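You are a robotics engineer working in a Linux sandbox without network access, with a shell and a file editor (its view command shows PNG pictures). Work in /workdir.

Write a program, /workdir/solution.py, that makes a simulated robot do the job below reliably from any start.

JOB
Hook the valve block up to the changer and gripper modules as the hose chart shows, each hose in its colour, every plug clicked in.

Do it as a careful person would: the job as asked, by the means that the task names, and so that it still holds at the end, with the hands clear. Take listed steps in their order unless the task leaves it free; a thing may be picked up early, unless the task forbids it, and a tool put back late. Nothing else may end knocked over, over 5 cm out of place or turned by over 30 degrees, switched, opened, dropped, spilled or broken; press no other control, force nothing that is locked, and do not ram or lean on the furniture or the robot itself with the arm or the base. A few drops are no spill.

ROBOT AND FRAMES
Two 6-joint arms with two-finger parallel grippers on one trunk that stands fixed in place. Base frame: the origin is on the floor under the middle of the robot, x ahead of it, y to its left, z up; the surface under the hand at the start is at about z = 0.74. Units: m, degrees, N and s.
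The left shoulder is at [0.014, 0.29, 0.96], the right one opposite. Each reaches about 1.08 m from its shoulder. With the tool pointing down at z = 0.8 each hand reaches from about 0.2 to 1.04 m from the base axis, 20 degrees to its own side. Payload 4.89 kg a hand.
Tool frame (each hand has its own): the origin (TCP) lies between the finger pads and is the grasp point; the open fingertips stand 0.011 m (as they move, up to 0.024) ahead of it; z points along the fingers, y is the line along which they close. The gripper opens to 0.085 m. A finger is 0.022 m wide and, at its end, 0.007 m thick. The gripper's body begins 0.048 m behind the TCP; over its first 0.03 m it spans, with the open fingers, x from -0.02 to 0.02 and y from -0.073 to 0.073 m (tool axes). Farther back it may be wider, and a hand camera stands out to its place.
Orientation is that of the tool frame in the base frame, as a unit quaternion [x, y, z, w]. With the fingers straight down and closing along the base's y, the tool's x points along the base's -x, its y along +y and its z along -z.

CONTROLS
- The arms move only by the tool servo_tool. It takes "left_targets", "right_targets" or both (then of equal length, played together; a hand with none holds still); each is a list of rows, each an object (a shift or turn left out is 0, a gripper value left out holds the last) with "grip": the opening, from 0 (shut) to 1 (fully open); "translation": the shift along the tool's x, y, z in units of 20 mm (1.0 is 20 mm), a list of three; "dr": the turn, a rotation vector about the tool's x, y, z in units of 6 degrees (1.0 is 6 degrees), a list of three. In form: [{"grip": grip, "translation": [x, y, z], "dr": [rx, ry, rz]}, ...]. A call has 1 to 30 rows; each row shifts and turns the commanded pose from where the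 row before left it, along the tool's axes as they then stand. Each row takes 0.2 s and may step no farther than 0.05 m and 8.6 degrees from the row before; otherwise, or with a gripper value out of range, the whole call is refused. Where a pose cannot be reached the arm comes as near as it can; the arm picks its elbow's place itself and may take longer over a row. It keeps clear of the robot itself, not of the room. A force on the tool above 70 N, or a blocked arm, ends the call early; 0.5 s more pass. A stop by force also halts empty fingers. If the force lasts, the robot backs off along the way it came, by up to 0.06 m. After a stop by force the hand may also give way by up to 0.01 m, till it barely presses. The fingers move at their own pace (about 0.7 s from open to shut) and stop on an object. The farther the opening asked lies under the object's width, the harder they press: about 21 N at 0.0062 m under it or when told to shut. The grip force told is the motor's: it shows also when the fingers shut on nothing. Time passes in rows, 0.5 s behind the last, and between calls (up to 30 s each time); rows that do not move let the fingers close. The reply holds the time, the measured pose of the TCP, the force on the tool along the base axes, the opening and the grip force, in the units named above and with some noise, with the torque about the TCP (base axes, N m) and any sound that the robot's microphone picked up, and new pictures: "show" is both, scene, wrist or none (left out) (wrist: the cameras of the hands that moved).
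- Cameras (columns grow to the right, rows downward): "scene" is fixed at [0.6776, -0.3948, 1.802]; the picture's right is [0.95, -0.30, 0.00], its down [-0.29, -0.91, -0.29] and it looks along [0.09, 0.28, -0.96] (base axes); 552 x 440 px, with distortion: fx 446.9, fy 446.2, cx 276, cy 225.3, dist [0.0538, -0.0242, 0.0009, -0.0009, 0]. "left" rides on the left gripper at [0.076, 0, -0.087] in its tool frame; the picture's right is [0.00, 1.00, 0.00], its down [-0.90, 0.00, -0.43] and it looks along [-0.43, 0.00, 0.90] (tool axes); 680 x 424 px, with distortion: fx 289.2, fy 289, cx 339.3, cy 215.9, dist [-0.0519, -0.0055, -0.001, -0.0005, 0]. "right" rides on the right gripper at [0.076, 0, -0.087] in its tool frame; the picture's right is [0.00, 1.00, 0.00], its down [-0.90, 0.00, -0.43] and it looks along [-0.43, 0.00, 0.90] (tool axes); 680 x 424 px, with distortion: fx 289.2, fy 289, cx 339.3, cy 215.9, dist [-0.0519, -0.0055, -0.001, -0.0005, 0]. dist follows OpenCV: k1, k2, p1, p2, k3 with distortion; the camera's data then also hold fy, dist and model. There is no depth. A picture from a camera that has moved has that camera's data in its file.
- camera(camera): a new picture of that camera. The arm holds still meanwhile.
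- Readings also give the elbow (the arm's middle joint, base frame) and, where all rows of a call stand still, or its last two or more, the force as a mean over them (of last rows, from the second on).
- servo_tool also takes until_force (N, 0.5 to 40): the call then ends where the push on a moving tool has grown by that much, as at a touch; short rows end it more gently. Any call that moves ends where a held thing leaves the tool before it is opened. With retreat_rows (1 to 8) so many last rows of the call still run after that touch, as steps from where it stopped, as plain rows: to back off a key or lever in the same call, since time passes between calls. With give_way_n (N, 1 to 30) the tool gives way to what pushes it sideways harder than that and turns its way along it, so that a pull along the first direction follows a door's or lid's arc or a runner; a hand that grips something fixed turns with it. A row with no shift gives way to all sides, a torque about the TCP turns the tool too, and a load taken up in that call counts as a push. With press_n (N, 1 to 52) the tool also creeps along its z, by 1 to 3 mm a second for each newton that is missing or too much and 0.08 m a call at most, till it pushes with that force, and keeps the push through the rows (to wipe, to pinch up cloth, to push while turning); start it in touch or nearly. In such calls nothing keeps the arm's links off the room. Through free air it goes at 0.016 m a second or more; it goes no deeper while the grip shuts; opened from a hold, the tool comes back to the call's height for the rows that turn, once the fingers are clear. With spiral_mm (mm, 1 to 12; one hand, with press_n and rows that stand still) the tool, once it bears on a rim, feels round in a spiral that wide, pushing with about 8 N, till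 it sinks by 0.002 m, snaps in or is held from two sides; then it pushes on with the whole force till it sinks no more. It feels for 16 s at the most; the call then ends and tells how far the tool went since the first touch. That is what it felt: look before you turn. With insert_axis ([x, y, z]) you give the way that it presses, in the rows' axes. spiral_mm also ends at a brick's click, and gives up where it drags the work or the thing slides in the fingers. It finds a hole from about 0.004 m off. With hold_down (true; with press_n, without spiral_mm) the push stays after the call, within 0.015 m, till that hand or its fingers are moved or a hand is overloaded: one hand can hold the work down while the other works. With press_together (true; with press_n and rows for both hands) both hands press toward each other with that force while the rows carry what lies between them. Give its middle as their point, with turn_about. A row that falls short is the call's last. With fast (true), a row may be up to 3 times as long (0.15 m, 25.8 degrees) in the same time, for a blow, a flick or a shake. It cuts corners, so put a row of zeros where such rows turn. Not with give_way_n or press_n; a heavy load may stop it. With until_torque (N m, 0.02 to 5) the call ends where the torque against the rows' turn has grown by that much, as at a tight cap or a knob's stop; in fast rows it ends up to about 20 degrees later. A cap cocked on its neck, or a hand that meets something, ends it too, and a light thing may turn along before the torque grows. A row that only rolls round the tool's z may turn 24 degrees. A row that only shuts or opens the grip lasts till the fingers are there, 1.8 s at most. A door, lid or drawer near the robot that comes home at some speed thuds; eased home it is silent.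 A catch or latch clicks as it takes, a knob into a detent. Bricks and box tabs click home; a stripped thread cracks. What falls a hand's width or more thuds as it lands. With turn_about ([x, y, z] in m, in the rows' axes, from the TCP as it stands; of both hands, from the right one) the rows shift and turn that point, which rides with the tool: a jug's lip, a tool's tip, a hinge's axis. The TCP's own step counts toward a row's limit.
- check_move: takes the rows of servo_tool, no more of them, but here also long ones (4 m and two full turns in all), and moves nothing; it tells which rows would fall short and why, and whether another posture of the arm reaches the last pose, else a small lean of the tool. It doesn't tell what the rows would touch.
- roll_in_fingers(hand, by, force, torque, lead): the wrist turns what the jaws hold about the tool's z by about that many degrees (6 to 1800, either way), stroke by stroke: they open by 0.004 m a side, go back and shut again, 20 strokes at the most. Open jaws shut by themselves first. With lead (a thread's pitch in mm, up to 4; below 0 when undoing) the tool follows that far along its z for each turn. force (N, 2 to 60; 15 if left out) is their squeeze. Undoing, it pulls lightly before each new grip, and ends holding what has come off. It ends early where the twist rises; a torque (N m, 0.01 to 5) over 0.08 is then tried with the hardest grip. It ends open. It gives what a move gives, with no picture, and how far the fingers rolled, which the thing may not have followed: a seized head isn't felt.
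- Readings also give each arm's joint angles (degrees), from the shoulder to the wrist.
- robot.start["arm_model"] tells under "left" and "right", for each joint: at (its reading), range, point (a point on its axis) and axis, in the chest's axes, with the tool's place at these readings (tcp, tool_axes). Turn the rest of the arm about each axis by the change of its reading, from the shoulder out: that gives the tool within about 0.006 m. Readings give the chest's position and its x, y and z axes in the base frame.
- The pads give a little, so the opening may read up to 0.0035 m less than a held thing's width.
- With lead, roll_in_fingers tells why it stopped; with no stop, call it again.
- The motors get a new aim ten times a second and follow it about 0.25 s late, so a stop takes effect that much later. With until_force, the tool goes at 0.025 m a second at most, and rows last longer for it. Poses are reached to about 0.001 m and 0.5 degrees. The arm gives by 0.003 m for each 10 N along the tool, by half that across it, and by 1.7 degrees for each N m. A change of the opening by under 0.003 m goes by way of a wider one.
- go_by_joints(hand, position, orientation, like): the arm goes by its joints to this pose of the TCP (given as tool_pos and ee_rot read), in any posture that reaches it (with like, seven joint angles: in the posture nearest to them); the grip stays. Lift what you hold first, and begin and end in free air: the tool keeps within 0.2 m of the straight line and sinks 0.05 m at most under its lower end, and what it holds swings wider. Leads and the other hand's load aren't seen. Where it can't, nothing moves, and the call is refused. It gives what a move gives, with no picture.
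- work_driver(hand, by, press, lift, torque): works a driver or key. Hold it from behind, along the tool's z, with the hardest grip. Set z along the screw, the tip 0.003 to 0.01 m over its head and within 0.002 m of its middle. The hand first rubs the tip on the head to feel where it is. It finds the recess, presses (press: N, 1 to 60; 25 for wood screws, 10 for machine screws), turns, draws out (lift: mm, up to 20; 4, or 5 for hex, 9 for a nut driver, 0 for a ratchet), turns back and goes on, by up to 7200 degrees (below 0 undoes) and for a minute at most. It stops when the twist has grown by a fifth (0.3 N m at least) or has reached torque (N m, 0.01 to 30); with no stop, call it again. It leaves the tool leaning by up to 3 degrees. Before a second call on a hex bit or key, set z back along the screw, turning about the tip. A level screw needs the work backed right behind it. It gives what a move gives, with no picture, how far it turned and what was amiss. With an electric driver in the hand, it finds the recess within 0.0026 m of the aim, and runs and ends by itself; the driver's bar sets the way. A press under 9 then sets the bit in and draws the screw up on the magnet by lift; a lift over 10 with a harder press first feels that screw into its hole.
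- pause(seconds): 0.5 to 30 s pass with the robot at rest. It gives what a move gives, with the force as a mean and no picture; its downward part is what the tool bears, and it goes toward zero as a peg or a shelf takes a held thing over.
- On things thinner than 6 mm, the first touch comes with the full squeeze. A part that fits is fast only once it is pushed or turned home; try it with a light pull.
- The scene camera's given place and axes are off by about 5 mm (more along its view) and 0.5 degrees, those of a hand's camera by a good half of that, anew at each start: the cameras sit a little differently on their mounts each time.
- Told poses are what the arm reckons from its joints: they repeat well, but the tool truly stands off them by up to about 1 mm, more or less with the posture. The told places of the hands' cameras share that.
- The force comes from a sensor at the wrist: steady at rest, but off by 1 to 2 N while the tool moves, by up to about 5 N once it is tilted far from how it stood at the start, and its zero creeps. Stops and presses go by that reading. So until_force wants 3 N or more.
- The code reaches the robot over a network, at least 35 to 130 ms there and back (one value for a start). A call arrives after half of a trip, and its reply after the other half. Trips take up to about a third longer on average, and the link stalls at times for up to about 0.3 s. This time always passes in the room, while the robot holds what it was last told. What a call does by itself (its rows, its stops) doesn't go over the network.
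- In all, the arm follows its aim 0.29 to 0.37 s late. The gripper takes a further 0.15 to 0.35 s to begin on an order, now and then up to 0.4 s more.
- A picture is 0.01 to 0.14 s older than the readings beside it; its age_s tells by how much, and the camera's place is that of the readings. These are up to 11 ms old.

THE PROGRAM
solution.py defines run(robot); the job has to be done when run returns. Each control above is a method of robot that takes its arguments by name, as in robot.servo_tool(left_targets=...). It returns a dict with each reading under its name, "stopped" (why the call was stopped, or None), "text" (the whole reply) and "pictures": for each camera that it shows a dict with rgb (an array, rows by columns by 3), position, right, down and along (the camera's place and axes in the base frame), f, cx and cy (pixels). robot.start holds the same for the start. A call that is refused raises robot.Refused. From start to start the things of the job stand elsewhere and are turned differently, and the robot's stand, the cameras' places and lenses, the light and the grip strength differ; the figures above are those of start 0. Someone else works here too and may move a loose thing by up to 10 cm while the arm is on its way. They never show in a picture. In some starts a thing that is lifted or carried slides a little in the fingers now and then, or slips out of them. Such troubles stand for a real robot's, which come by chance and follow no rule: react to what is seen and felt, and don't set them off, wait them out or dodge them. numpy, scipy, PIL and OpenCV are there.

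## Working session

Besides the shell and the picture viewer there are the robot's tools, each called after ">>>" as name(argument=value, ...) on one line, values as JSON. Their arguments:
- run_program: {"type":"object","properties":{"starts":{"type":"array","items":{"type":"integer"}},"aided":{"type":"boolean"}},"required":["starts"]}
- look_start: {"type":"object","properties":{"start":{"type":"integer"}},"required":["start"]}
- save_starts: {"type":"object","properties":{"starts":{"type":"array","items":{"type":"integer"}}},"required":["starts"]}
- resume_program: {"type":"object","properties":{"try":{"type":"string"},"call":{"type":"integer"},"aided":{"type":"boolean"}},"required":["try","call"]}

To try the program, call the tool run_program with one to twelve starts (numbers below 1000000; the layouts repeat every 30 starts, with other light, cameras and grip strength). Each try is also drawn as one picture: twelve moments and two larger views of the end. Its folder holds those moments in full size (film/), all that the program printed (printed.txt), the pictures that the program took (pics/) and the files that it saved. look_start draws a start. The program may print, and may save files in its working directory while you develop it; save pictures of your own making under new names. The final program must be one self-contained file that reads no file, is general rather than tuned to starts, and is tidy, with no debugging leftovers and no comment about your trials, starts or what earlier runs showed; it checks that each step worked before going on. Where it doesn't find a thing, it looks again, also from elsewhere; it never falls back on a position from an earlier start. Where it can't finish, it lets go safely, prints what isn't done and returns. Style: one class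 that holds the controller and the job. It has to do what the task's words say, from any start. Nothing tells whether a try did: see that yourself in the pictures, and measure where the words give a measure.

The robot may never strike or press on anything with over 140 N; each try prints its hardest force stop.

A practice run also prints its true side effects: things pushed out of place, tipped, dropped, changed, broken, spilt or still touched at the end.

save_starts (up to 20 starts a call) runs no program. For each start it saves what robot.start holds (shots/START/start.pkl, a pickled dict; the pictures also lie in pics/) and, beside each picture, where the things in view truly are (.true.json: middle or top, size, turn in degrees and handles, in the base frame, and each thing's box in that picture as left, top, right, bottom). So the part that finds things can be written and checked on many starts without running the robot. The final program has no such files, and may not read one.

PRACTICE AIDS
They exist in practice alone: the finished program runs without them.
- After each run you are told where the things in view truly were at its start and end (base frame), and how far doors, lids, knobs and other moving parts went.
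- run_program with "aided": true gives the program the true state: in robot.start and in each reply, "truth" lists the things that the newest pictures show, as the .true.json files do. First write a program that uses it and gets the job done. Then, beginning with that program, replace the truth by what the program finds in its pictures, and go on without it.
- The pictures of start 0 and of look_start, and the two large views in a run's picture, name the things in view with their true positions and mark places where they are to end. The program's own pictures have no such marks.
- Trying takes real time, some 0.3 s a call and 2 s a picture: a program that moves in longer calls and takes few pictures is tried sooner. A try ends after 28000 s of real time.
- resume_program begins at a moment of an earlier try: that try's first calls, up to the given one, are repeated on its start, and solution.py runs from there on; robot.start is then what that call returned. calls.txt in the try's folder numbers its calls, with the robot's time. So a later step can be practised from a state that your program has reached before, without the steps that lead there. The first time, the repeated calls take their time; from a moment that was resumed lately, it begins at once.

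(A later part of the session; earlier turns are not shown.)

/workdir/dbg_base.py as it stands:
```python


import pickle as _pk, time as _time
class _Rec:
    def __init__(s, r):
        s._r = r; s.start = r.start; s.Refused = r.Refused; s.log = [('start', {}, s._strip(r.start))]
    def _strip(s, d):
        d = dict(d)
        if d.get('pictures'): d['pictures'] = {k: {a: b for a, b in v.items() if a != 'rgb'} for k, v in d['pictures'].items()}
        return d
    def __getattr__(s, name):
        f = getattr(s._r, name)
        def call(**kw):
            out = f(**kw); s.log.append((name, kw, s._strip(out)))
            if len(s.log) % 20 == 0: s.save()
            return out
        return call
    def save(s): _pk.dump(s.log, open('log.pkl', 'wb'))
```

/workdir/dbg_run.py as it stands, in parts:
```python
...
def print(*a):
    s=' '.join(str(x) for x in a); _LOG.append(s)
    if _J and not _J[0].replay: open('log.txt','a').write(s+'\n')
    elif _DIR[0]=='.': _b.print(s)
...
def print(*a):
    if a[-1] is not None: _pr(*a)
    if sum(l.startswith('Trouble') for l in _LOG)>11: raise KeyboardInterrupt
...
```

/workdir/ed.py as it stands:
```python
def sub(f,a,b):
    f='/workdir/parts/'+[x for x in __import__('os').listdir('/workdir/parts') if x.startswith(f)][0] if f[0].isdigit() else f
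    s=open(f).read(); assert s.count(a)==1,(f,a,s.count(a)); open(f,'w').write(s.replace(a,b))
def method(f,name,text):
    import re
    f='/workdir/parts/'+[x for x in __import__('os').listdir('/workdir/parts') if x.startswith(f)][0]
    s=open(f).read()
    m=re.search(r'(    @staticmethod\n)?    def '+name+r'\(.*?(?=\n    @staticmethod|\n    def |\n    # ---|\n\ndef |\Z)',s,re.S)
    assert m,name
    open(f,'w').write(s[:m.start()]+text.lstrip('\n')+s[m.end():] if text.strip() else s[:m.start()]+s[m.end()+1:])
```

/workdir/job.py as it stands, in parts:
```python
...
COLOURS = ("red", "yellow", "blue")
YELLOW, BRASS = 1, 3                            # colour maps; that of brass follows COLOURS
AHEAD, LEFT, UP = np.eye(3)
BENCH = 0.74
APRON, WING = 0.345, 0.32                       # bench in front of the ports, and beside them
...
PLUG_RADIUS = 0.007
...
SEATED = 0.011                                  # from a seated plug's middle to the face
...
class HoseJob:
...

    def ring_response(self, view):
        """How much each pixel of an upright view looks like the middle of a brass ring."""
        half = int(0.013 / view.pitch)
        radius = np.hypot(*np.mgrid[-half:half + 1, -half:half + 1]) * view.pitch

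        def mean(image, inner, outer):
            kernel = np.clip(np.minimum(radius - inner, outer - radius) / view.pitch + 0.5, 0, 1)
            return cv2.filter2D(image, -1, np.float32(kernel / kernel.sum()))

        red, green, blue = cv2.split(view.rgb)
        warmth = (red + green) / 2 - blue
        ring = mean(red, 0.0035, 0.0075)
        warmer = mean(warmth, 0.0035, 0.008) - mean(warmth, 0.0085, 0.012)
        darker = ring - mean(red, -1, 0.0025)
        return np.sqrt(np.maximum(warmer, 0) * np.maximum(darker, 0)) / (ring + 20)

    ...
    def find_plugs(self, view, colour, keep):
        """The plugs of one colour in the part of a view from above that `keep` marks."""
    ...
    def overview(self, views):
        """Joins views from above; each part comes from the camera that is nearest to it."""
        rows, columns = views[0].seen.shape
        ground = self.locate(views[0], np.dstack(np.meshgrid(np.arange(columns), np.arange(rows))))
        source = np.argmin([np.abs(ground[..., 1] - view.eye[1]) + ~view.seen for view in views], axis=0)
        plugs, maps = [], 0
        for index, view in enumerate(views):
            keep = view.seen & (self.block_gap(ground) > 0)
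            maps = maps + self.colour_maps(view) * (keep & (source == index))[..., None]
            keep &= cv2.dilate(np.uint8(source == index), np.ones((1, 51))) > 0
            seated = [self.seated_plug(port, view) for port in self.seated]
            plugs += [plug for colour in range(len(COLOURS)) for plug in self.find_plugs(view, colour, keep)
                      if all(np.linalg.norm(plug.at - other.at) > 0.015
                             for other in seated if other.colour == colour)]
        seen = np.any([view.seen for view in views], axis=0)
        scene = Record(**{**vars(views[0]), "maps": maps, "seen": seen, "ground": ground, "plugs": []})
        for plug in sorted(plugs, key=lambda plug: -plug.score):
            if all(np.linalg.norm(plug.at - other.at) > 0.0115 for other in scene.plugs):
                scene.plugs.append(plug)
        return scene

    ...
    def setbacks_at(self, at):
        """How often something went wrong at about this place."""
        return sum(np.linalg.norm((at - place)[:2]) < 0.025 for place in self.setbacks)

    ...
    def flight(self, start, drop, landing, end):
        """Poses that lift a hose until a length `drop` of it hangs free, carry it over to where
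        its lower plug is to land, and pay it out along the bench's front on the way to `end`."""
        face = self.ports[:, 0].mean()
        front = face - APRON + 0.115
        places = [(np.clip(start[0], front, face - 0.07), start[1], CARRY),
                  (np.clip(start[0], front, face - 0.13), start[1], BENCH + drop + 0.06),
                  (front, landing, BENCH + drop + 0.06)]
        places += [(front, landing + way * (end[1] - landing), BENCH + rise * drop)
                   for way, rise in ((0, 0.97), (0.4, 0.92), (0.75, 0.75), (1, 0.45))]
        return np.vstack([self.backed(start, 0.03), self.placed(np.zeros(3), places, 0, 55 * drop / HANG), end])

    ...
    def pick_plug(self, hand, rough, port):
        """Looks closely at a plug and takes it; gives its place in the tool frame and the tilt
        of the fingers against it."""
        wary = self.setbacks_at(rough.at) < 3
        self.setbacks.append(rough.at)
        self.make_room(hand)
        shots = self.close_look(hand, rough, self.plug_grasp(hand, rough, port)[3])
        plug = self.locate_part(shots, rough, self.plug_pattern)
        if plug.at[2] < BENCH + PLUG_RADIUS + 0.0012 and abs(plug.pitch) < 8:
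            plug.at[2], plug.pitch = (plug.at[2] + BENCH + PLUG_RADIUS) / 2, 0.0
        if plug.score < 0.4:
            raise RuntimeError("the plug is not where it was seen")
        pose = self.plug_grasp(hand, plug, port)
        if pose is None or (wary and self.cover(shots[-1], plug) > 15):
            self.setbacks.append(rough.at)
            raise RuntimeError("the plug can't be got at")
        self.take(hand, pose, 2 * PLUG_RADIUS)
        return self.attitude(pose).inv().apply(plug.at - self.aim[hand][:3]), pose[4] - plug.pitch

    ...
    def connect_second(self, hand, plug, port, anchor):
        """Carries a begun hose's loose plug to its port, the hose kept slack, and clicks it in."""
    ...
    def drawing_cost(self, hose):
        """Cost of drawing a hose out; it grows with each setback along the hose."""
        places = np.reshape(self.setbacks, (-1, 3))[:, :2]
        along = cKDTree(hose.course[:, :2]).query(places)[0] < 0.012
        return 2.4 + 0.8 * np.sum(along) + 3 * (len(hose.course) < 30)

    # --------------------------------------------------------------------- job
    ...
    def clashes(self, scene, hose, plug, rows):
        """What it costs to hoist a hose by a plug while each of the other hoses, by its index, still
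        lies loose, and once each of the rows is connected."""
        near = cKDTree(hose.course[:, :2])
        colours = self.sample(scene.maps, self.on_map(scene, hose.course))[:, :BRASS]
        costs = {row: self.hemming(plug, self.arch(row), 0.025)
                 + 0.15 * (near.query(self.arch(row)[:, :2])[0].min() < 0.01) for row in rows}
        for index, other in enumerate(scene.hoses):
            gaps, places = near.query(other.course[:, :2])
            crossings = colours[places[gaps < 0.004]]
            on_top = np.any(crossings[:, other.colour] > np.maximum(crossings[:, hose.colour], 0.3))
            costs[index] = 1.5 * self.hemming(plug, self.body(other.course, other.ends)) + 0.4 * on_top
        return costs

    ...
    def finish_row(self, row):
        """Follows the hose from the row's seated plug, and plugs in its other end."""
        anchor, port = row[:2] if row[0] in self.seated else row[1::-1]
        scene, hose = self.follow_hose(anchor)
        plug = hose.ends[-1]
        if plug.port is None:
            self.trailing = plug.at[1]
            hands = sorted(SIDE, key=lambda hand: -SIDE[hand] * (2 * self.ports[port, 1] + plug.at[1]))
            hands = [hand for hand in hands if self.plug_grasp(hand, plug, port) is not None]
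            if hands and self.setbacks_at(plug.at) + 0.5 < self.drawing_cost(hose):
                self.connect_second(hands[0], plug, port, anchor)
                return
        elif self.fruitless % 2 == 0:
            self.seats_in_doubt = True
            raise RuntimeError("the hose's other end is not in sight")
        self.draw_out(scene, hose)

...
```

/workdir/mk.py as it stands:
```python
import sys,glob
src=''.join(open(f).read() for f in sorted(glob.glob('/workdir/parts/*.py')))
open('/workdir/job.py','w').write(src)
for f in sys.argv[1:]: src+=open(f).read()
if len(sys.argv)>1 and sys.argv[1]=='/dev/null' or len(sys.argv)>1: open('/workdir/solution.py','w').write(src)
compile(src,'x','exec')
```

```bash
cd /workdir; python t_plan.py > tmp/plan_before.txt 2>&1; python - <<'E'
from ed import *
sub('60',"front = face - APRON + 0.115\n","front = face - APRON + 0.15\n")
sub('55',"""            plugs += [plug for colour in range(len(COLOURS)) for plug in self.find_plugs(view, colour, keep)
                      if all(np.linalg.norm(plug.at - other.at) > 0.015
                             for other in seated if other.colour == colour)]""","""            plugs += [plug for colour in range(len(COLOURS)) for plug in self.find_plugs(view, colour, keep)
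                      if all(np.linalg.norm((plug.at - other.at) * [0.45, 1, 1]) > 0.014
                             for other in seated if other.colour == colour)]""")
sub('60',"""        if plug.at[2] < BENCH + PLUG_RADIUS + 0.0012 and abs(plug.pitch) < 8:
            plug.at[2], plug.pitch = (plug.at[2] + BENCH + PLUG_RADIUS) / 2, 0.0
        if plug.score < 0.4:
""","""        plug.pitch -= 4 * (plug.colour == YELLOW)       # a yellow sleeve blends into the brass
        if plug.at[2] < BENCH + PLUG_RADIUS + 0.0012 and abs(plug.pitch) < 8:
            plug.at[2], plug.pitch = (plug.at[2] + BENCH + PLUG_RADIUS) / 2, 0.0
        if plug.score < 0.4 or cKDTree(self.ports - SEATED * AHEAD).query(plug.at)[0] < 0.012:
""")
sub('65',"""        along = cKDTree(hose.course[:, :2]).query(places)[0] < 0.012
""","""        along = cKDTree(hose.course[:, :2]).query(places)[0] < 0.012
        along &= cKDTree([plug.at[:2] for plug in hose.ends]).query(places)[0] > 0.025
""")
sub('70',"""            if hands and self.setbacks_at(plug.at) + 0.5 < self.drawing_cost(hose):
                self.connect_second(hands[0], plug, port, anchor)
""","""            setbacks = self.setbacks_at(plug.at)
            if hands and setbacks + 0.5 < self.drawing_cost(hose):
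                self.connect_second(hands[setbacks // 2 % len(hands)], plug, port, anchor)
""")
sub('70',"+ 0.4 * on_top","+ 0.8 * on_top")
E
python mk.py; python t_plan.py > tmp/plan_after.txt 2>&1; cat tmp/plan_before.txt | head -40; echo; cat tmp/plan_after.txt | head -40
```

```text
0 mid -0.04 survey 4.2
   8G R r -1 [ 0.85 -0.12] 0.0 1.3s;   H9 Y r 1 [ 0.74 -0.34] 0.0 0.7s;   J7 B r 1 [ 0.8  -0.25] 0.0 0.5s
   5F R r -1 [0.85 0.08] 0.06 0.3s;   E6 Y r 1 [0.86 0.17] 0.11 0.2s;   A2 R l -1 [0.78 0.15] 0.0 0.2s
   D3 Y l -1 [0.95 0.39] 0.0 0.1s;   B1 B l -1 [ 0.81 -0.04] 0.19 0.1s;   4C B r -1 [ 0.9  -0.44] 0.3 0.0s
2 mid 0.02 survey 3.8
   2A R l 1 [0.8  0.16] 0.0 1.6s;   G8 R r 1 [0.84 0.08] 0.05 1.3s;   D3 Y l -1 [0.75 0.23] 0.0 0.9s
   C4 B l -1 [0.84 0.03] 0.0 0.5s;   B1 B l -1 [ 0.78 -0.16] 0.11 0.2s;   F5 R r 1 [ 0.84 -0.18] 0.0 0.2s
   H9 Y r 1 [ 0.81 -0.3 ] 0.0 0.2s;   7J B r -1 [ 0.75 -0.31] 0.0 0.1s;   6E Y l 1 [0.94 0.44] 0.59 0.1s
5 mid 0.02 survey 4.4
   G8 R r 1 [0.83 0.16] 0.1 1.5s;   D3 Y l -1 [0.8  0.29] 0.0 0.9s;   B1 B l -1 [ 0.84 -0.16] 0.11 0.6s
   H9 Y r 1 [ 0.87 -0.32] 0.0 0.4s;   2A R l 1 [0.82 0.07] 0.17 0.3s;   C4 B l -1 [0.84 0.03] 0.0 0.2s
   5F R r -1 [ 0.83 -0.07] 0.03 0.1s;   J7 B r 1 [ 0.9  -0.43] 0.0 0.1s;   6E Y l 1 [0.74 0.34] 0.34 0.1s
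8 mid 0.07 survey 4.2
   A2 R l -1 [0.8  0.24] 0.0 1.6s;   3D Y l 1 [0.79 0.28] 0.0 0.8s;   C4 B l -1 [0.85 0.07] 0.0 0.5s
   1B B l 1 [ 0.79 -0.14] 0.09 0.4s;   8G R r -1 [ 0.82 -0.03] 0.0 0.3s;   9H Y r -1 [ 0.85 -0.24] 0.0 0.2s
   7J B r -1 [ 0.89 -0.34] 0.0 0.1s;   F5 R r 1 [0.78 0.1 ] 0.07 0.1s;   E6 Y l 1 [0.89 0.42] 0.28 0.1s
11 mid 0.12 survey 4.2
   C4 B l -1 [ 0.77 -0.06] 0.04 1.9s;   9H Y r -1 [ 0.83 -0.16] 0.0 1.0s;   G8 R r 1 [0.8  0.01] 0.01 0.6s
   6E Y l -1 [0.78 0.37] 0.0 0.5s;   B1 B l -1 [0.84 0.13] 0.0 0.3s;   5F R l -1 [0.85 0.22] 0.0 0.2s
   A2 R l -1 [0.77 0.24] 0.0 0.1s;   3D Y l 1 [0.86 0.48] 0.0 0.1s;   J7 B r 1 [ 0.76 -0.27] 0.0 0.0s
14 mid -0.09 survey 3.6
   4C B r 1 [ 0.77 -0.32] 0.0 1.3s;   8G R r -1 [ 0.82 -0.17] 0.0 0.7s;   E6 Y r 1 [ 0.82 -0.41] 0.0 0.5s
   7J B r -1 [ 0.88 -0.49] 0.0 0.3s;   9H Y r -1 [0.77 0.17] 0.11 0.2s;   B1 B l -1 [ 0.82 -0.09] 0.06 0.2s
   F5 R r 1 [ 0.86 -0.01] 0.0 0.1s;   2A R l 1 [0.77 0.03] 0.0 0.1s;   D3 Y l -1 [0.82 0.3 ] 0.0 0.0s

0 mid -0.04 survey 3.9
   8G R r -1 [ 0.85 -0.12] 0.0 1.4s;   H9 Y r 1 [ 0.74 -0.34] 0.0 0.7s;   J7 B r 1 [ 0.8  -0.25] 0.0 0.5s
   5F R r -1 [0.85 0.08] 0.06 0.3s;   E6 Y r 1 [0.86 0.17] 0.11 0.2s;   A2 R l -1 [0.78 0.15] 0.0 0.2s
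   D3 Y l -1 [0.95 0.39] 0.0 0.1s;   B1 B l -1 [ 0.81 -0.04] 0.19 0.1s;   4C B r -1 [ 0.9  -0.44] 0.3 0.0s
2 mid 0.02 survey 3.9
   2A R l 1 [0.8  0.16] 0.0 1.8s;   G8 R r 1 [0.84 0.08] 0.05 0.8s;   D3 Y l -1 [0.75 0.23] 0.0 0.6s
   C4 B l -1 [0.84 0.03] 0.0 0.4s;   B1 B l -1 [ 0.78 -0.16] 0.11 0.3s;   F5 R r 1 [ 0.84 -0.18] 0.0 0.2s
   H9 Y r 1 [ 0.81 -0.3 ] 0.0 0.2s;   7J B r -1 [ 0.75 -0.31] 0.0 0.1s;   6E Y l 1 [0.94 0.44] 0.59 0.1s
5 mid 0.02 survey 3.9
   G8 R r 1 [0.83 0.16] 0.1 1.5s;   D3 Y l -1 [0.8  0.29] 0.0 0.8s;   B1 B l -1 [ 0.84 -0.16] 0.11 0.6s
   H9 Y r 1 [ 0.87 -0.32] 0.0 0.4s;   2A R l 1 [0.82 0.07] 0.17 0.3s;   C4 B l -1 [0.84 0.03] 0.0 0.2s
   5F R r -1 [ 0.83 -0.07] 0.03 0.1s;   J7 B r 1 [ 0.9  -0.43] 0.0 0.1s;   6E Y l 1 [0.74 0.34] 0.34 0.1s
8 mid 0.07 survey 4.1
   A2 R l -1 [0.8  0.24] 0.0 1.5s;   3D Y l 1 [0.79 0.28] 0.0 0.7s;   C4 B l -1 [0.85 0.07] 0.0 0.5s
   1B B l 1 [ 0.79 -0.14] 0.09 0.3s;   8G R r -1 [ 0.82 -0.03] 0.0 0.2s;   9H Y r -1 [ 0.85 -0.24] 0.0 0.2s
   7J B r -1 [ 0.89 -0.34] 0.0 0.1s;   F5 R r 1 [0.78 0.1 ] 0.07 0.1s;   E6 Y l 1 [0.89 0.42] 0.28 0.1s
11 mid 0.12 survey 3.7
   C4 B l -1 [ 0.77 -0.06] 0.04 1.3s;   9H Y r -1 [ 0.83 -0.16] 0.0 0.7s;   G8 R r 1 [0.8  0.01] 0.01 0.5s
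   6E Y l -1 [0.78 0.37] 0.0 0.3s;   B1 B l -1 [0.84 0.13] 0.0 0.2s;   5F R l -1 [0.85 0.22] 0.0 0.2s
   A2 R l -1 [0.77 0.24] 0.0 0.1s;   3D Y l 1 [0.86 0.48] 0.0 0.1s;   J7 B r 1 [ 0.76 -0.27] 0.0 0.0s
14 mid -0.09 survey 3.7
   H9 Y r 1 [ 0.82 -0.41] 0.0 1.3s;   B1 B l -1 [ 0.82 -0.09] 0.06 0.7s;   5F R r -1 [ 0.82 -0.17] 0.0 0.5s
   J7 B r 1 [ 0.77 -0.32] 0.0 0.3s;   G8 R r 1 [ 0.86 -0.01] 0.0 0.3s;   E6 Y r 1 [0.76 0.13] 0.08 0.2s
   2A R l 1 [0.77 0.03] 0.0 0.1s;   D3 Y l -1 [0.82 0.3 ] 0.0 0.1s;   4C B r -1 [ 0.88 -0.49] 0.3 0.0s
```

```bash
cd /workdir; python - <<'E'
import ast,re,collections
src=open('job.py').read(); t=ast.parse(src)
names=collections.Counter(n.id for n in ast.walk(t) if isinstance(n,ast.Name) and isinstance(n.ctx,ast.Load))
attrs=collections.Counter(n.attr for n in ast.walk(t) if isinstance(n,ast.Attribute) and isinstance(n.ctx,ast.Load))
for n in t.body:
    if isinstance(n,(ast.Import,ast.ImportFrom)):
        for a in n.names:
            if not names[a.asname or a.name]: print('unused import',a.name)
    if isinstance(n,ast.Assign):
        for x in ast.walk(n.targets[0]):
            if isinstance(x,ast.Name) and names[x.id]<2: print('const',x.id,names[x.id])
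cls=[n for n in t.body if isinstance(n,ast.ClassDef)][0]
for f in cls.body:
    if isinstance(f,ast.FunctionDef):
        if not attrs[f.name]: print('unused method',f.name)
        loads={n.id for n in ast.walk(f) if isinstance(n,ast.Name) and isinstance(n.ctx,ast.Load)}
        stores={n.id for n in ast.walk(f) if isinstance(n,ast.Name) and isinstance(n.ctx,ast.Store)}|{a.arg for a in f.args.args}
        u=stores-loads-{'_'}
        if u: print(f.name,'unused',u)
print(collections.Counter(len(l)//5*5 for l in src.splitlines() if len(l)>=95))
print(len(src.splitlines()), len([f for f in cls.body if isinstance(f,ast.FunctionDef)]))
E
nproc; free -g | head -2; df -h /workdir | tail -1; du -sh runs
```

```text
const BLOCK_TOP 1
const STROKE 1
const HOSE_RADIUS 1
unused method __init__
ring_response unused {'self'}
Counter({95: 63, 100: 30, 105: 20, 110: 11, 115: 2})
1264 107
2
               total        used        free      shared  buff/cache   available
Mem:               3           0           3           0           0           3
/dev/vda        252G  3.1G   79G   4% /
934M	runs
```

```bash
cd /workdir; python - <<'E'
from ed import *
sub('30',"    def ring_response(self, view):","    @staticmethod\n    def ring_response(view):")
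E
python mk.py dbg_base.py dbg_run.py; python -c "import solution"
```

```text
(no output)
```

>>> run_program(starts=[35,36,37,38,39,40,41,42,43,45,46,47])

```text
start 35: the program ran to its end; ended at 1115 s after 382 calls; force stops 0; side effects: none; picture: runs/013_start35/film.png
truly, at the start (base frame, m): blue hose middle [0.704, 0.026, 0.744]; blue plug middle [0.835, 0.03, 0.747], turned -98.0 degrees; blue plug middle [0.829, -0.014, 0.747], turned -102.0 degrees; red hose middle [0.709, 0.208, 0.744]; red plug middle [0.839, 0.201, 0.747], turned -105.0 degrees; red plug middle [0.83, 0.157, 0.747], turned -105.0 degrees; yellow hose middle [0.618, 0.369, 0.743]; yellow plug middle [0.749, 0.38, 0.747], turned -95.0 degrees; yellow plug middle [0.745, 0.336, 0.747], turned -95.0 degrees; blue hose middle [0.772, -0.403, 0.743]; blue plug middle [0.902, -0.385, 0.747], turned -92.0 degrees; blue plug middle [0.901, -0.429, 0.747], turned -92.0 degrees; red hose middle [0.695, 0.104, 0.743]; red plug middle [0.825, 0.116, 0.747], turned -94.0 degrees; red plug middle [0.822, 0.072, 0.747], turned -94.0 degrees; yellow hose middle [0.661, 0.271, 0.743]
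truly, at the end (base frame, m): blue hose middle [0.767, 0.219, 0.761]; blue plug middle [0.894, 0.289, 0.78], turned -90.0 degrees; blue plug middle [0.892, 0.155, 0.78], turned -90.0 degrees; red hose middle [0.776, -0.168, 0.762]; red plug middle [0.892, -0.09, 0.781], turned -88.0 degrees; red plug middle [0.894, -0.26, 0.78], turned -90.0 degrees; yellow hose middle [0.783, -0.104, 0.763]; yellow plug middle [0.893, -0.19, 0.779], turned -90.0 degrees; yellow plug middle [0.894, -0.02, 0.78], turned -89.0 degrees; blue hose middle [0.784, -0.189, 0.763]; blue plug middle [0.894, -0.055, 0.78], turned -90.0 degrees; blue plug middle [0.894, -0.33, 0.78], turned -90.0 degrees; red hose middle [0.775, 0.223, 0.758]; red plug middle [0.894, 0.324, 0.78], turned -90.0 degrees; red plug middle [0.894, 0.12, 0.78], turned -90.0 degrees; yellow hose middle [0.769, 0.15, 0.756]
18 seated; draws 0 | a move ended early: stopped in row 14 (ri

start 36: the program ran to its end; ended at 1104 s after 367 calls; force stops 0; side effects: none; picture: runs/013_start36/film.png
truly, at the start (base frame, m): blue hose middle [0.727, 0.133, 0.743]; blue plug middle [0.858, 0.128, 0.747], turned -102.0 degrees; blue plug middle [0.849, 0.084, 0.747], turned -102.0 degrees; red hose middle [0.663, 0.293, 0.744]; red plug middle [0.797, 0.305, 0.747], turned -98.0 degrees; red plug middle [0.786, 0.253, 0.747], turned -93.0 degrees; yellow hose middle [0.687, 0.404, 0.743]; yellow plug middle [0.782, 0.495, 0.747], turned -56.0 degrees; yellow plug middle [0.806, 0.458, 0.747], turned -56.0 degrees; blue hose middle [0.773, -0.375, 0.743]; blue plug middle [0.873, -0.29, 0.747], turned -59.0 degrees; blue plug middle [0.896, -0.328, 0.747], turned -59.0 degrees; red hose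 middle [0.713, 0.201, 0.743]; red plug middle [0.844, 0.217, 0.747], turned -93.0 degrees; red plug middle [0.841, 0.173, 0.747], turned -93.0 degrees; yellow hose middle [0.656, 0.322, 0.744]
truly, at the end (base frame, m): blue hose middle [0.774, 0.251, 0.761]; blue plug middle [0.894, 0.354, 0.78], turned -90.0 degrees; blue plug middle [0.894, 0.15, 0.78], turned -90.0 degrees; red hose middle [0.775, 0.322, 0.762]; red plug middle [0.894, 0.22, 0.78], turned 90.0 degrees; red plug middle [0.894, 0.424, 0.78], turned 90.0 degrees; yellow hose middle [0.771, -0.004, 0.76]; yellow plug middle [0.894, 0.08, 0.78], turned -90.0 degrees; yellow plug middle [0.894, -0.09, 0.78], turned -90.0 degrees; blue hose middle [0.784, -0.093, 0.763]; blue plug middle [0.894, 0.045, 0.78], turned -90.0 degrees; blue plug middle [0.894, -0.23, 0.78], turned -90.0 degrees; red hose middle [0.788, -0.077, 0.756]; red plug middle [0.894, -0.16, 0.78], turned -91.0 degrees; red plug middle [0.894, 0.01, 0.78], turned -90.0 degrees; yellow hose middle [0.769, 0.248, 0.756]
18 seated; draws 0 |

start 37: the program ran to its end; ended at 1183 s after 403 calls; force stops 0; side effects: none; picture: runs/013_start37/film.png
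truly, at the start (base frame, m): blue hose middle [0.715, 0.026, 0.743]; blue plug middle [0.841, 0.062, 0.747], turned -84.0 degrees; blue plug middle [0.846, 0.018, 0.747], turned -84.0 degrees; red hose middle [0.633, 0.228, 0.743]; red plug middle [0.754, 0.23, 0.747], turned -105.0 degrees; red plug middle [0.765, 0.182, 0.747], turned -107.0 degrees; yellow hose middle [0.727, 0.514, 0.743]; yellow plug middle [0.849, 0.465, 0.747], turned -122.0 degrees; yellow plug middle [0.826, 0.427, 0.747], turned -122.0 degrees; blue hose middle [0.726, -0.384, 0.743]; blue plug middle [0.84, -0.319, 0.747], turned -70.0 degrees; blue plug middle [0.855, -0.36, 0.747], turned -70.0 degrees; red hose middle [0.734, 0.178, 0.744]; red plug middle [0.862, 0.207, 0.747], turned -89.0 degrees; red plug middle [0.864, 0.164, 0.747], turned -88.0 degrees; yellow hose middle [0.719, 0.288, 0.743]
truly, at the end (base frame, m): blue hose middle [0.774, 0.204, 0.761]; blue plug middle [0.894, 0.304, 0.78], turned -90.0 degrees; blue plug middle [0.894, 0.1, 0.78], turned -90.0 degrees; red hose middle [0.775, 0.271, 0.758]; red plug middle [0.894, 0.374, 0.78], turned -90.0 degrees; red plug middle [0.894, 0.17, 0.78], turned -90.0 degrees; yellow hose middle [0.77, -0.06, 0.762]; yellow plug middle [0.894, 0.03, 0.78], turned -90.0 degrees; yellow plug middle [0.894, -0.14, 0.78], turned -90.0 degrees; blue hose middle [0.783, -0.149, 0.77]; blue plug middle [0.893, -0.005, 0.78], turned -89.0 degrees; blue plug middle [0.894, -0.28, 0.78], turned -90.0 degrees; red hose middle [0.772, -0.124, 0.756]; red plug middle [0.894, -0.04, 0.78], turned -90.0 degrees; red plug middle [0.894, -0.21, 0.78], turned -90.0 degrees; yellow hose middle [0.769, 0.199, 0.758]
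18 seated; draws 1 | the hose's other end is not in sight.

start 38: the program ran to its end; ended at 1182 s after 409 calls; force stops 0; side effects: none; picture: runs/013_start38/film.png
truly, at the start (base frame, m): blue hose middle [0.723, 0.025, 0.743]; blue plug middle [0.853, 0.071, 0.747], turned -74.0 degrees; blue plug middle [0.847, 0.026, 0.747], turned -79.0 degrees; red hose middle [0.678, 0.185, 0.743]; red plug middle [0.798, 0.239, 0.747], turned -78.0 degrees; red plug middle [0.807, 0.2, 0.747], turned -75.0 degrees; yellow hose middle [0.766, 0.456, 0.743]; yellow plug middle [0.897, 0.469, 0.747], turned -94.0 degrees; yellow plug middle [0.894, 0.425, 0.747], turned -94.0 degrees; blue hose middle [0.762, -0.368, 0.743]; blue plug middle [0.891, -0.339, 0.747], turned -87.0 degrees; blue plug middle [0.893, -0.383, 0.747], turned -87.0 degrees; red hose middle [0.657, 0.141, 0.744]; red plug middle [0.786, 0.144, 0.747], turned -93.0 degrees; red plug middle [0.784, 0.105, 0.747], turned -98.0 degrees; yellow hose middle [0.666, 0.308, 0.743]
truly, at the end (base frame, m): blue hose middle [0.774, 0.204, 0.761]; blue plug middle [0.894, 0.305, 0.78], turned -90.0 degrees; blue plug middle [0.894, 0.1, 0.78], turned -90.0 degrees; red hose middle [0.775, 0.273, 0.759]; red plug middle [0.894, 0.375, 0.78], turned -90.0 degrees; red plug middle [0.894, 0.17, 0.78], turned -90.0 degrees; yellow hose middle [0.77, -0.059, 0.76]; yellow plug middle [0.894, 0.03, 0.78], turned -89.0 degrees; yellow plug middle [0.894, -0.14, 0.779], turned -90.0 degrees; blue hose middle [0.784, -0.142, 0.763]; blue plug middle [0.894, -0.005, 0.78], turned -90.0 degrees; blue plug middle [0.894, -0.28, 0.78], turned -90.0 degrees; red hose middle [0.778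, -0.055, 0.764]; red plug middle [0.894, 0.065, 0.78], turned -90.0 degrees; red plug middle [0.894, -0.175, 0.78], turned -90.0 degrees; yellow hose middle [0.769, 0.201, 0.758]
18 seated; draws 0 | the plug would not click in. the plug can't be got at.

start 39: the program ran to its end; ended at 1181 s after 400 calls; force stops 0; side effects: none; picture: runs/013_start39/film.png
truly, at the start (base frame, m): blue hose middle [0.705, 0.019, 0.743]; blue plug middle [0.836, 0.029, 0.747], turned -95.0 degrees; blue plug middle [0.832, -0.015, 0.747], turned -95.0 degrees; red hose middle [0.706, 0.194, 0.744]; red plug middle [0.837, 0.191, 0.747], turned -104.0 degrees; red plug middle [0.83, 0.147, 0.747], turned -102.0 degrees; yellow hose middle [0.705, 0.337, 0.743]; yellow plug middle [0.818, 0.405, 0.747], turned -69.0 degrees; yellow plug middle [0.834, 0.364, 0.747], turned -69.0 degrees; blue hose middle [0.715, -0.357, 0.743]; blue plug middle [0.841, -0.32, 0.747], turned -83.0 degrees; blue plug middle [0.846, -0.363, 0.747], turned -83.0 degrees; red hose middle [0.709, 0.088, 0.743]; red plug middle [0.839, 0.11, 0.747], turned -90.0 degrees; red plug middle [0.839, 0.066, 0.747], turned -90.0 degrees; yellow hose middle [0.655, 0.201, 0.744]
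truly, at the end (base frame, m): blue hose middle [0.768, 0.219, 0.761]; blue plug middle [0.894, 0.29, 0.78], turned -90.0 degrees; blue plug middle [0.894, 0.155, 0.78], turned -90.0 degrees; red hose middle [0.774, 0.223, 0.759]; red plug middle [0.893, 0.325, 0.779], turned -90.0 degrees; red plug middle [0.894, 0.12, 0.78], turned -90.0 degrees; yellow hose middle [0.784, -0.106, 0.763]; yellow plug middle [0.894, -0.19, 0.78], turned -90.0 degrees; yellow plug middle [0.894, -0.02, 0.78], turned -90.0 degrees; blue hose middle [0.783, -0.191, 0.764]; blue plug middle [0.894, -0.054, 0.779], turned -91.0 degrees; blue plug middle [0.894, -0.33, 0.78], turned -90.0 degrees; red hose middle [0.772, -0.174, 0.759]; red plug middle [0.894, -0.09, 0.78], turned -90.0 degrees; red plug middle [0.894, -0.259, 0.78], turned -91.0 degrees; yellow hose middle [0.768, 0.153, 0.759]
18 seated; draws 1 | the hose's other end is not in sight.

start 40: the program ran to its end; ended at 1303 s after 435 calls; force stops 0; side effects: none; picture: runs/013_start40/film.png
truly, at the start (base frame, m): blue hose middle [0.727, -0.01, 0.743]; blue plug middle [0.852, 0.031, 0.747], turned -82.0 degrees; blue plug middle [0.859, -0.013, 0.747], turned -82.0 degrees; red hose middle [0.662, 0.176, 0.744]; red plug middle [0.792, 0.189, 0.747], turned -95.0 degrees; red plug middle [0.79, 0.145, 0.747], turned -94.0 degrees; yellow hose middle [0.646, 0.388, 0.743]; yellow plug middle [0.776, 0.372, 0.747], turned -107.0 degrees; yellow plug middle [0.764, 0.329, 0.747], turned -107.0 degrees; blue hose middle [0.709, -0.373, 0.743]; blue plug middle [0.84, -0.355, 0.747], turned -92.0 degrees; blue plug middle [0.838, -0.399, 0.747], turned -92.0 degrees; red hose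 middle [0.651, 0.026, 0.745]; red plug middle [0.783, 0.044, 0.747], turned -91.0 degrees; red plug middle [0.778, -0.002, 0.747], turned -91.0 degrees; yellow hose middle [0.733, 0.197, 0.743]
truly, at the end (base frame, m): blue hose middle [0.768, 0.225, 0.759]; blue plug middle [0.894, 0.289, 0.78], turned -90.0 degrees; blue plug middle [0.894, 0.155, 0.78], turned -90.0 degrees; red hose middle [0.775, 0.223, 0.758]; red plug middle [0.894, 0.324, 0.78], turned -90.0 degrees; red plug middle [0.894, 0.12, 0.78], turned -90.0 degrees; yellow hose middle [0.768, 0.163, 0.761]; yellow plug middle [0.893, 0.219, 0.779], turned -90.0 degrees; yellow plug middle [0.894, 0.085, 0.779], turned -90.0 degrees; blue hose middle [0.785, 0.146, 0.766]; blue plug middle [0.894, 0.05, 0.78], turned -90.0 degrees; blue plug middle [0.893, 0.254, 0.779], turned -90.0 degrees; red hose middle [0.78, -0.103, 0.761]; red plug middle [0.894, -0.225, 0.78], turned 90.0 degrees; red plug middle [0.894, 0.015, 0.78], turned 90.0 degrees; yellow hose middle [0.771, -0.107, 0.76]
18 seated; draws 0 | a move ended early: stopped in row 3 (lef the plug is not where it was seen. the plug would not click in.

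start 41: the program ran to its end; ended at 1092 s after 390 calls; force stops 0; side effects: none; picture: runs/013_start41/film.png
truly, at the start (base frame, m): blue hose middle [0.708, 0.094, 0.743]; blue plug middle [0.835, 0.128, 0.747], turned -85.0 degrees; blue plug middle [0.839, 0.084, 0.747], turned -85.0 degrees; red hose middle [0.632, 0.204, 0.744]; red plug middle [0.766, 0.237, 0.747], turned -88.0 degrees; red plug middle [0.757, 0.177, 0.747], turned -85.0 degrees; yellow hose middle [0.729, 0.453, 0.743]; yellow plug middle [0.843, 0.518, 0.747], turned -70.0 degrees; yellow plug middle [0.858, 0.477, 0.747], turned -70.0 degrees; blue hose middle [0.648, -0.205, 0.743]; blue plug middle [0.777, -0.23, 0.747], turned -110.0 degrees; blue plug middle [0.761, -0.272, 0.747], turned -110.0 degrees; red hose middle [0.728, 0.173, 0.743]; red plug middle [0.849, 0.223, 0.747], turned -83.0 degrees; red plug middle [0.859, 0.18, 0.747], turned -78.0 degrees; yellow hose middle [0.651, 0.327, 0.743]
truly, at the end (base frame, m): blue hose middle [0.708, 0.094, 0.743]; blue plug middle [0.835, 0.128, 0.747], turned -85.0 degrees; blue plug middle [0.839, 0.084, 0.747], turned -85.0 degrees; red hose middle [0.761, -0.067, 0.759]; red plug middle [0.752, -0.136, 0.75], turned 175.0 degrees; red plug middle [0.893, 0.01, 0.78], turned -89.0 degrees; yellow hose middle [0.729, 0.454, 0.743]; yellow plug middle [0.843, 0.518, 0.747], turned -70.0 degrees; yellow plug middle [0.858, 0.477, 0.747], turned -70.0 degrees; blue hose middle [0.648, -0.205, 0.743]; blue plug middle [0.777, -0.23, 0.747], turned -110.0 degrees; blue plug middle [0.761, -0.272, 0.747], turned -110.0 degrees; red hose middle [0.774, 0.323, 0.761]; red plug middle [0.894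, 0.424, 0.78], turned -90.0 degrees; red plug middle [0.894, 0.22, 0.78], turned -90.0 degrees; yellow hose middle [0.65, 0.348, 0.743]
5 seated; draws 7 | the plug would not click in. the hose is not where it was seen. the plug is not where it was seen. a hand ended off its aim. the fingers missed it. the fingers missed it. the fingers missed it. the fingers missed it. the fingers missed it. the fingers missed it. the fingers missed it. the fingers missed it.

start 42: the program ran to its end; ended at 1137 s after 373 calls; force stops 0; side effects: none; picture: runs/013_start42/film.png
truly, at the start (base frame, m): blue hose middle [0.669, -0.013, 0.744]; blue plug middle [0.794, -0.034, 0.747], turned -110.0 degrees; blue plug middle [0.793, -0.069, 0.747], turned -106.0 degrees; red hose middle [0.633, 0.071, 0.744]; red plug middle [0.766, 0.089, 0.747], turned -88.0 degrees; red plug middle [0.758, 0.033, 0.747], turned -95.0 degrees; yellow hose middle [0.712, 0.336, 0.743]; yellow plug middle [0.839, 0.372, 0.747], turned -84.0 degrees; yellow plug middle [0.844, 0.328, 0.747], turned -84.0 degrees; blue hose middle [0.691, -0.466, 0.743]; blue plug middle [0.797, -0.388, 0.747], turned -63.0 degrees; blue plug middle [0.817, -0.427, 0.747], turned -63.0 degrees; red hose middle [0.715, 0.035, 0.744]; red plug middle [0.834, 0.076, 0.747], turned -87.0 degrees; red plug middle [0.851, 0.035, 0.747], turned -81.0 degrees; yellow hose middle [0.655, 0.214, 0.743]
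truly, at the end (base frame, m): blue hose middle [0.769, 0.177, 0.756]; blue plug middle [0.894, 0.24, 0.78], turned -90.0 degrees; blue plug middle [0.894, 0.105, 0.78], turned -90.0 degrees; red hose middle [0.779, -0.153, 0.762]; red plug middle [0.894, -0.035, 0.78], turned -90.0 degrees; red plug middle [0.894, -0.274, 0.779], turned -91.0 degrees; yellow hose middle [0.768, 0.107, 0.757]; yellow plug middle [0.893, 0.17, 0.779], turned -90.0 degrees; yellow plug middle [0.893, 0.035, 0.779], turned -90.0 degrees; blue hose middle [0.791, 0.103, 0.762]; blue plug middle [0.894, 0.0, 0.78], turned -90.0 degrees; blue plug middle [0.894, 0.205, 0.78], turned -90.0 degrees; red hose middle [0.775, 0.175, 0.76]; red plug middle [0.894, 0.275, 0.78], turned -89.0 degrees; red plug middle [0.894, 0.07, 0.78], turned -90.0 degrees; yellow hose middle [0.784, -0.156, 0.761]
18 seated; draws 0 | something is in the fingers' way.

start 43: the program ran to its end; ended at 1071 s after 371 calls; force stops 0; side effects: none; picture: runs/013_start43/film.png
truly, at the start (base frame, m): blue hose middle [0.717, -0.06, 0.743]; blue plug middle [0.847, -0.039, 0.747], turned -91.0 degrees; blue plug middle [0.847, -0.083, 0.747], turned -91.0 degrees; red hose middle [0.661, 0.108, 0.743]; red plug middle [0.787, 0.147, 0.747], turned -83.0 degrees; red plug middle [0.792, 0.103, 0.747], turned -83.0 degrees; yellow hose middle [0.697, 0.32, 0.743]; yellow plug middle [0.828, 0.325, 0.747], turned -98.0 degrees; yellow plug middle [0.822, 0.281, 0.747], turned -98.0 degrees; blue hose middle [0.614, -0.312, 0.744]; blue plug middle [0.729, -0.358, 0.747], turned -127.0 degrees; blue plug middle [0.717, -0.406, 0.747], turned -126.0 degrees; red hose middle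 [0.667, 0.007, 0.743]; red plug middle [0.788, 0.06, 0.747], turned -76.0 degrees; red plug middle [0.798, 0.017, 0.747], turned -76.0 degrees; yellow hose middle [0.725, 0.191, 0.743]
truly, at the end (base frame, m): blue hose middle [0.768, 0.175, 0.76]; blue plug middle [0.894, 0.24, 0.78], turned -90.0 degrees; blue plug middle [0.894, 0.105, 0.78], turned -90.0 degrees; red hose middle [0.775, 0.173, 0.758]; red plug middle [0.894, 0.275, 0.78], turned -90.0 degrees; red plug middle [0.894, 0.07, 0.78], turned -90.0 degrees; yellow hose middle [0.768, 0.105, 0.759]; yellow plug middle [0.894, 0.17, 0.78], turned -90.0 degrees; yellow plug middle [0.894, 0.035, 0.78], turned -90.0 degrees; blue hose middle [0.79, 0.102, 0.764]; blue plug middle [0.894, 0.0, 0.78], turned -90.0 degrees; blue plug middle [0.894, 0.205, 0.78], turned -90.0 degrees; red hose middle [0.779, -0.156, 0.763]; red plug middle [0.894, -0.035, 0.78], turned -90.0 degrees; red plug middle [0.894, -0.275, 0.78], turned -90.0 degrees; yellow hose middle [0.772, -0.245, 0.761]
18 seated; draws 0 |

start 45: the program ran to its end; ended at 1056 s after 360 calls; force stops 0; side effects: none; picture: runs/013_start45/film.png
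truly, at the start (base frame, m): blue hose middle [0.73, 0.017, 0.743]; blue plug middle [0.862, 0.022, 0.747], turned -98.0 degrees; blue plug middle [0.856, -0.022, 0.747], turned -98.0 degrees; red hose middle [0.664, 0.206, 0.743]; red plug middle [0.795, 0.195, 0.747], turned -104.0 degrees; red plug middle [0.784, 0.153, 0.747], turned -104.0 degrees; yellow hose middle [0.861, 0.354, 0.748]; yellow plug middle [0.962, 0.424, 0.747], turned -51.0 degrees; yellow plug middle [0.99, 0.39, 0.747], turned -51.0 degrees; blue hose middle [0.653, -0.327, 0.744]; blue plug middle [0.783, -0.34, 0.747], turned -103.0 degrees; blue plug middle [0.774, -0.381, 0.747], turned -107.0 degrees; red hose middle [0.727, 0.084, 0.743]; red plug middle [0.857, 0.1, 0.747], turned -92.0 degrees; red plug middle [0.856, 0.057, 0.747], turned -92.0 degrees; yellow hose middle [0.735, 0.388, 0.743]
truly, at the end (base frame, m): blue hose middle [0.768, 0.22, 0.759]; blue plug middle [0.894, 0.289, 0.78], turned -90.0 degrees; blue plug middle [0.894, 0.155, 0.78], turned -90.0 degrees; red hose middle [0.774, 0.224, 0.762]; red plug middle [0.894, 0.324, 0.78], turned -90.0 degrees; red plug middle [0.894, 0.12, 0.78], turned -90.0 degrees; yellow hose middle [0.77, 0.171, 0.763]; yellow plug middle [0.893, 0.219, 0.779], turned -90.0 degrees; yellow plug middle [0.894, 0.085, 0.78], turned -90.0 degrees; blue hose middle [0.785, -0.192, 0.765]; blue plug middle [0.894, -0.33, 0.78], turned 90.0 degrees; blue plug middle [0.894, -0.055, 0.78], turned 90.0 degrees; red hose middle [0.772, -0.176, 0.758]; red plug middle [0.894, -0.09, 0.78], turned -90.0 degrees; red plug middle [0.894, -0.26, 0.78], turned -90.0 degrees; yellow hose middle [0.786, -0.109, 0.77]
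18 seated; draws 0 |

start 46: the program ran to its end; ended at 1191 s after 400 calls; force stops 0; side effects: none; picture: runs/013_start46/film.png
truly, at the start (base frame, m): blue hose middle [0.659, -0.011, 0.743]; blue plug middle [0.787, 0.02, 0.747], turned -86.0 degrees; blue plug middle [0.79, -0.024, 0.747], turned -86.0 degrees; red hose middle [0.654, 0.171, 0.743]; red plug middle [0.784, 0.187, 0.747], turned -93.0 degrees; red plug middle [0.782, 0.143, 0.747], turned -93.0 degrees; yellow hose middle [0.638, 0.349, 0.744]; yellow plug middle [0.764, 0.389, 0.747], turned -80.0 degrees; yellow plug middle [0.767, 0.355, 0.747], turned -80.0 degrees; blue hose middle [0.641, -0.351, 0.743]; blue plug middle [0.771, -0.33, 0.747], turned -91.0 degrees; blue plug middle [0.77, -0.374, 0.747], turned -90.0 degrees; red hose middle [0.736, 0.086, 0.743]; red plug middle [0.866, 0.1, 0.747], turned -93.0 degrees; red plug middle [0.864, 0.056, 0.747], turned -93.0 degrees; yellow hose middle [0.655, 0.283, 0.743]
truly, at the end (base frame, m): blue hose middle [0.774, 0.155, 0.762]; blue plug middle [0.894, 0.255, 0.78], turned -90.0 degrees; blue plug middle [0.894, 0.05, 0.78], turned -90.0 degrees; red hose middle [0.775, 0.227, 0.757]; red plug middle [0.894, 0.325, 0.78], turned -90.0 degrees; red plug middle [0.893, 0.121, 0.78], turned -93.0 degrees; yellow hose middle [0.785, -0.104, 0.759]; yellow plug middle [0.894, -0.189, 0.78], turned -91.0 degrees; yellow plug middle [0.894, -0.02, 0.78], turned -90.0 degrees; blue hose middle [0.786, -0.192, 0.759]; blue plug middle [0.894, -0.055, 0.78], turned -90.0 degrees; blue plug middle [0.894, -0.33, 0.78], turned -89.0 degrees; red hose middle [0.771, -0.171, 0.761]; red plug middle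 [0.894, -0.09, 0.78], turned -90.0 degrees; red plug middle [0.894, -0.26, 0.78], turned -89.0 degrees; yellow hose middle [0.769, 0.143, 0.758]
18 seated; draws 1 | something is in the fingers' way. the plug can't be got at.

start 47: the program ran to its end; ended at 1111 s after 368 calls; force stops 0; side effects: none; picture: runs/013_start47/film.png
truly, at the start (base frame, m): blue hose middle [0.681, 0.157, 0.743]; blue plug middle [0.807, 0.118, 0.747], turned -117.0 degrees; blue plug middle [0.787, 0.078, 0.747], turned -117.0 degrees; red hose middle [0.69, 0.286, 0.744]; red plug middle [0.817, 0.308, 0.747], turned -86.0 degrees; red plug middle [0.821, 0.265, 0.747], turned -97.0 degrees; yellow hose middle [0.816, 0.463, 0.743]; yellow plug middle [0.931, 0.527, 0.747], turned -70.0 degrees; yellow plug middle [0.945, 0.486, 0.747], turned -70.0 degrees; blue hose middle [0.815, -0.387, 0.743]; blue plug middle [0.91, -0.296, 0.747], turned -56.0 degrees; blue plug middle [0.935, -0.332, 0.747], turned -56.0 degrees; red hose middle [0.704, 0.236, 0.743]; red plug middle [0.835, 0.212, 0.747], turned -109.0 degrees; red plug middle [0.816, 0.173, 0.747], turned -105.0 degrees; yellow hose middle [0.664, 0.365, 0.743]
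truly, at the end (base frame, m): blue hose middle [0.774, 0.255, 0.761]; blue plug middle [0.894, 0.354, 0.78], turned -90.0 degrees; blue plug middle [0.894, 0.15, 0.78], turned -90.0 degrees; red hose middle [0.775, 0.322, 0.758]; red plug middle [0.894, 0.424, 0.78], turned -90.0 degrees; red plug middle [0.894, 0.22, 0.78], turned -90.0 degrees; yellow hose middle [0.771, -0.004, 0.76]; yellow plug middle [0.894, 0.08, 0.78], turned -90.0 degrees; yellow plug middle [0.894, -0.09, 0.78], turned -90.0 degrees; blue hose middle [0.784, -0.093, 0.765]; blue plug middle [0.894, 0.045, 0.78], turned -90.0 degrees; blue plug middle [0.894, -0.23, 0.78], turned -90.0 degrees; red hose middle [0.78, -0.004, 0.759]; red plug middle [0.894, 0.115, 0.78], turned -90.0 degrees; red plug middle [0.894, -0.125, 0.78], turned -90.0 degrees; yellow hose middle [0.769, 0.249, 0.758]
18 seated; draws 0 | the plug can't be got at.
```

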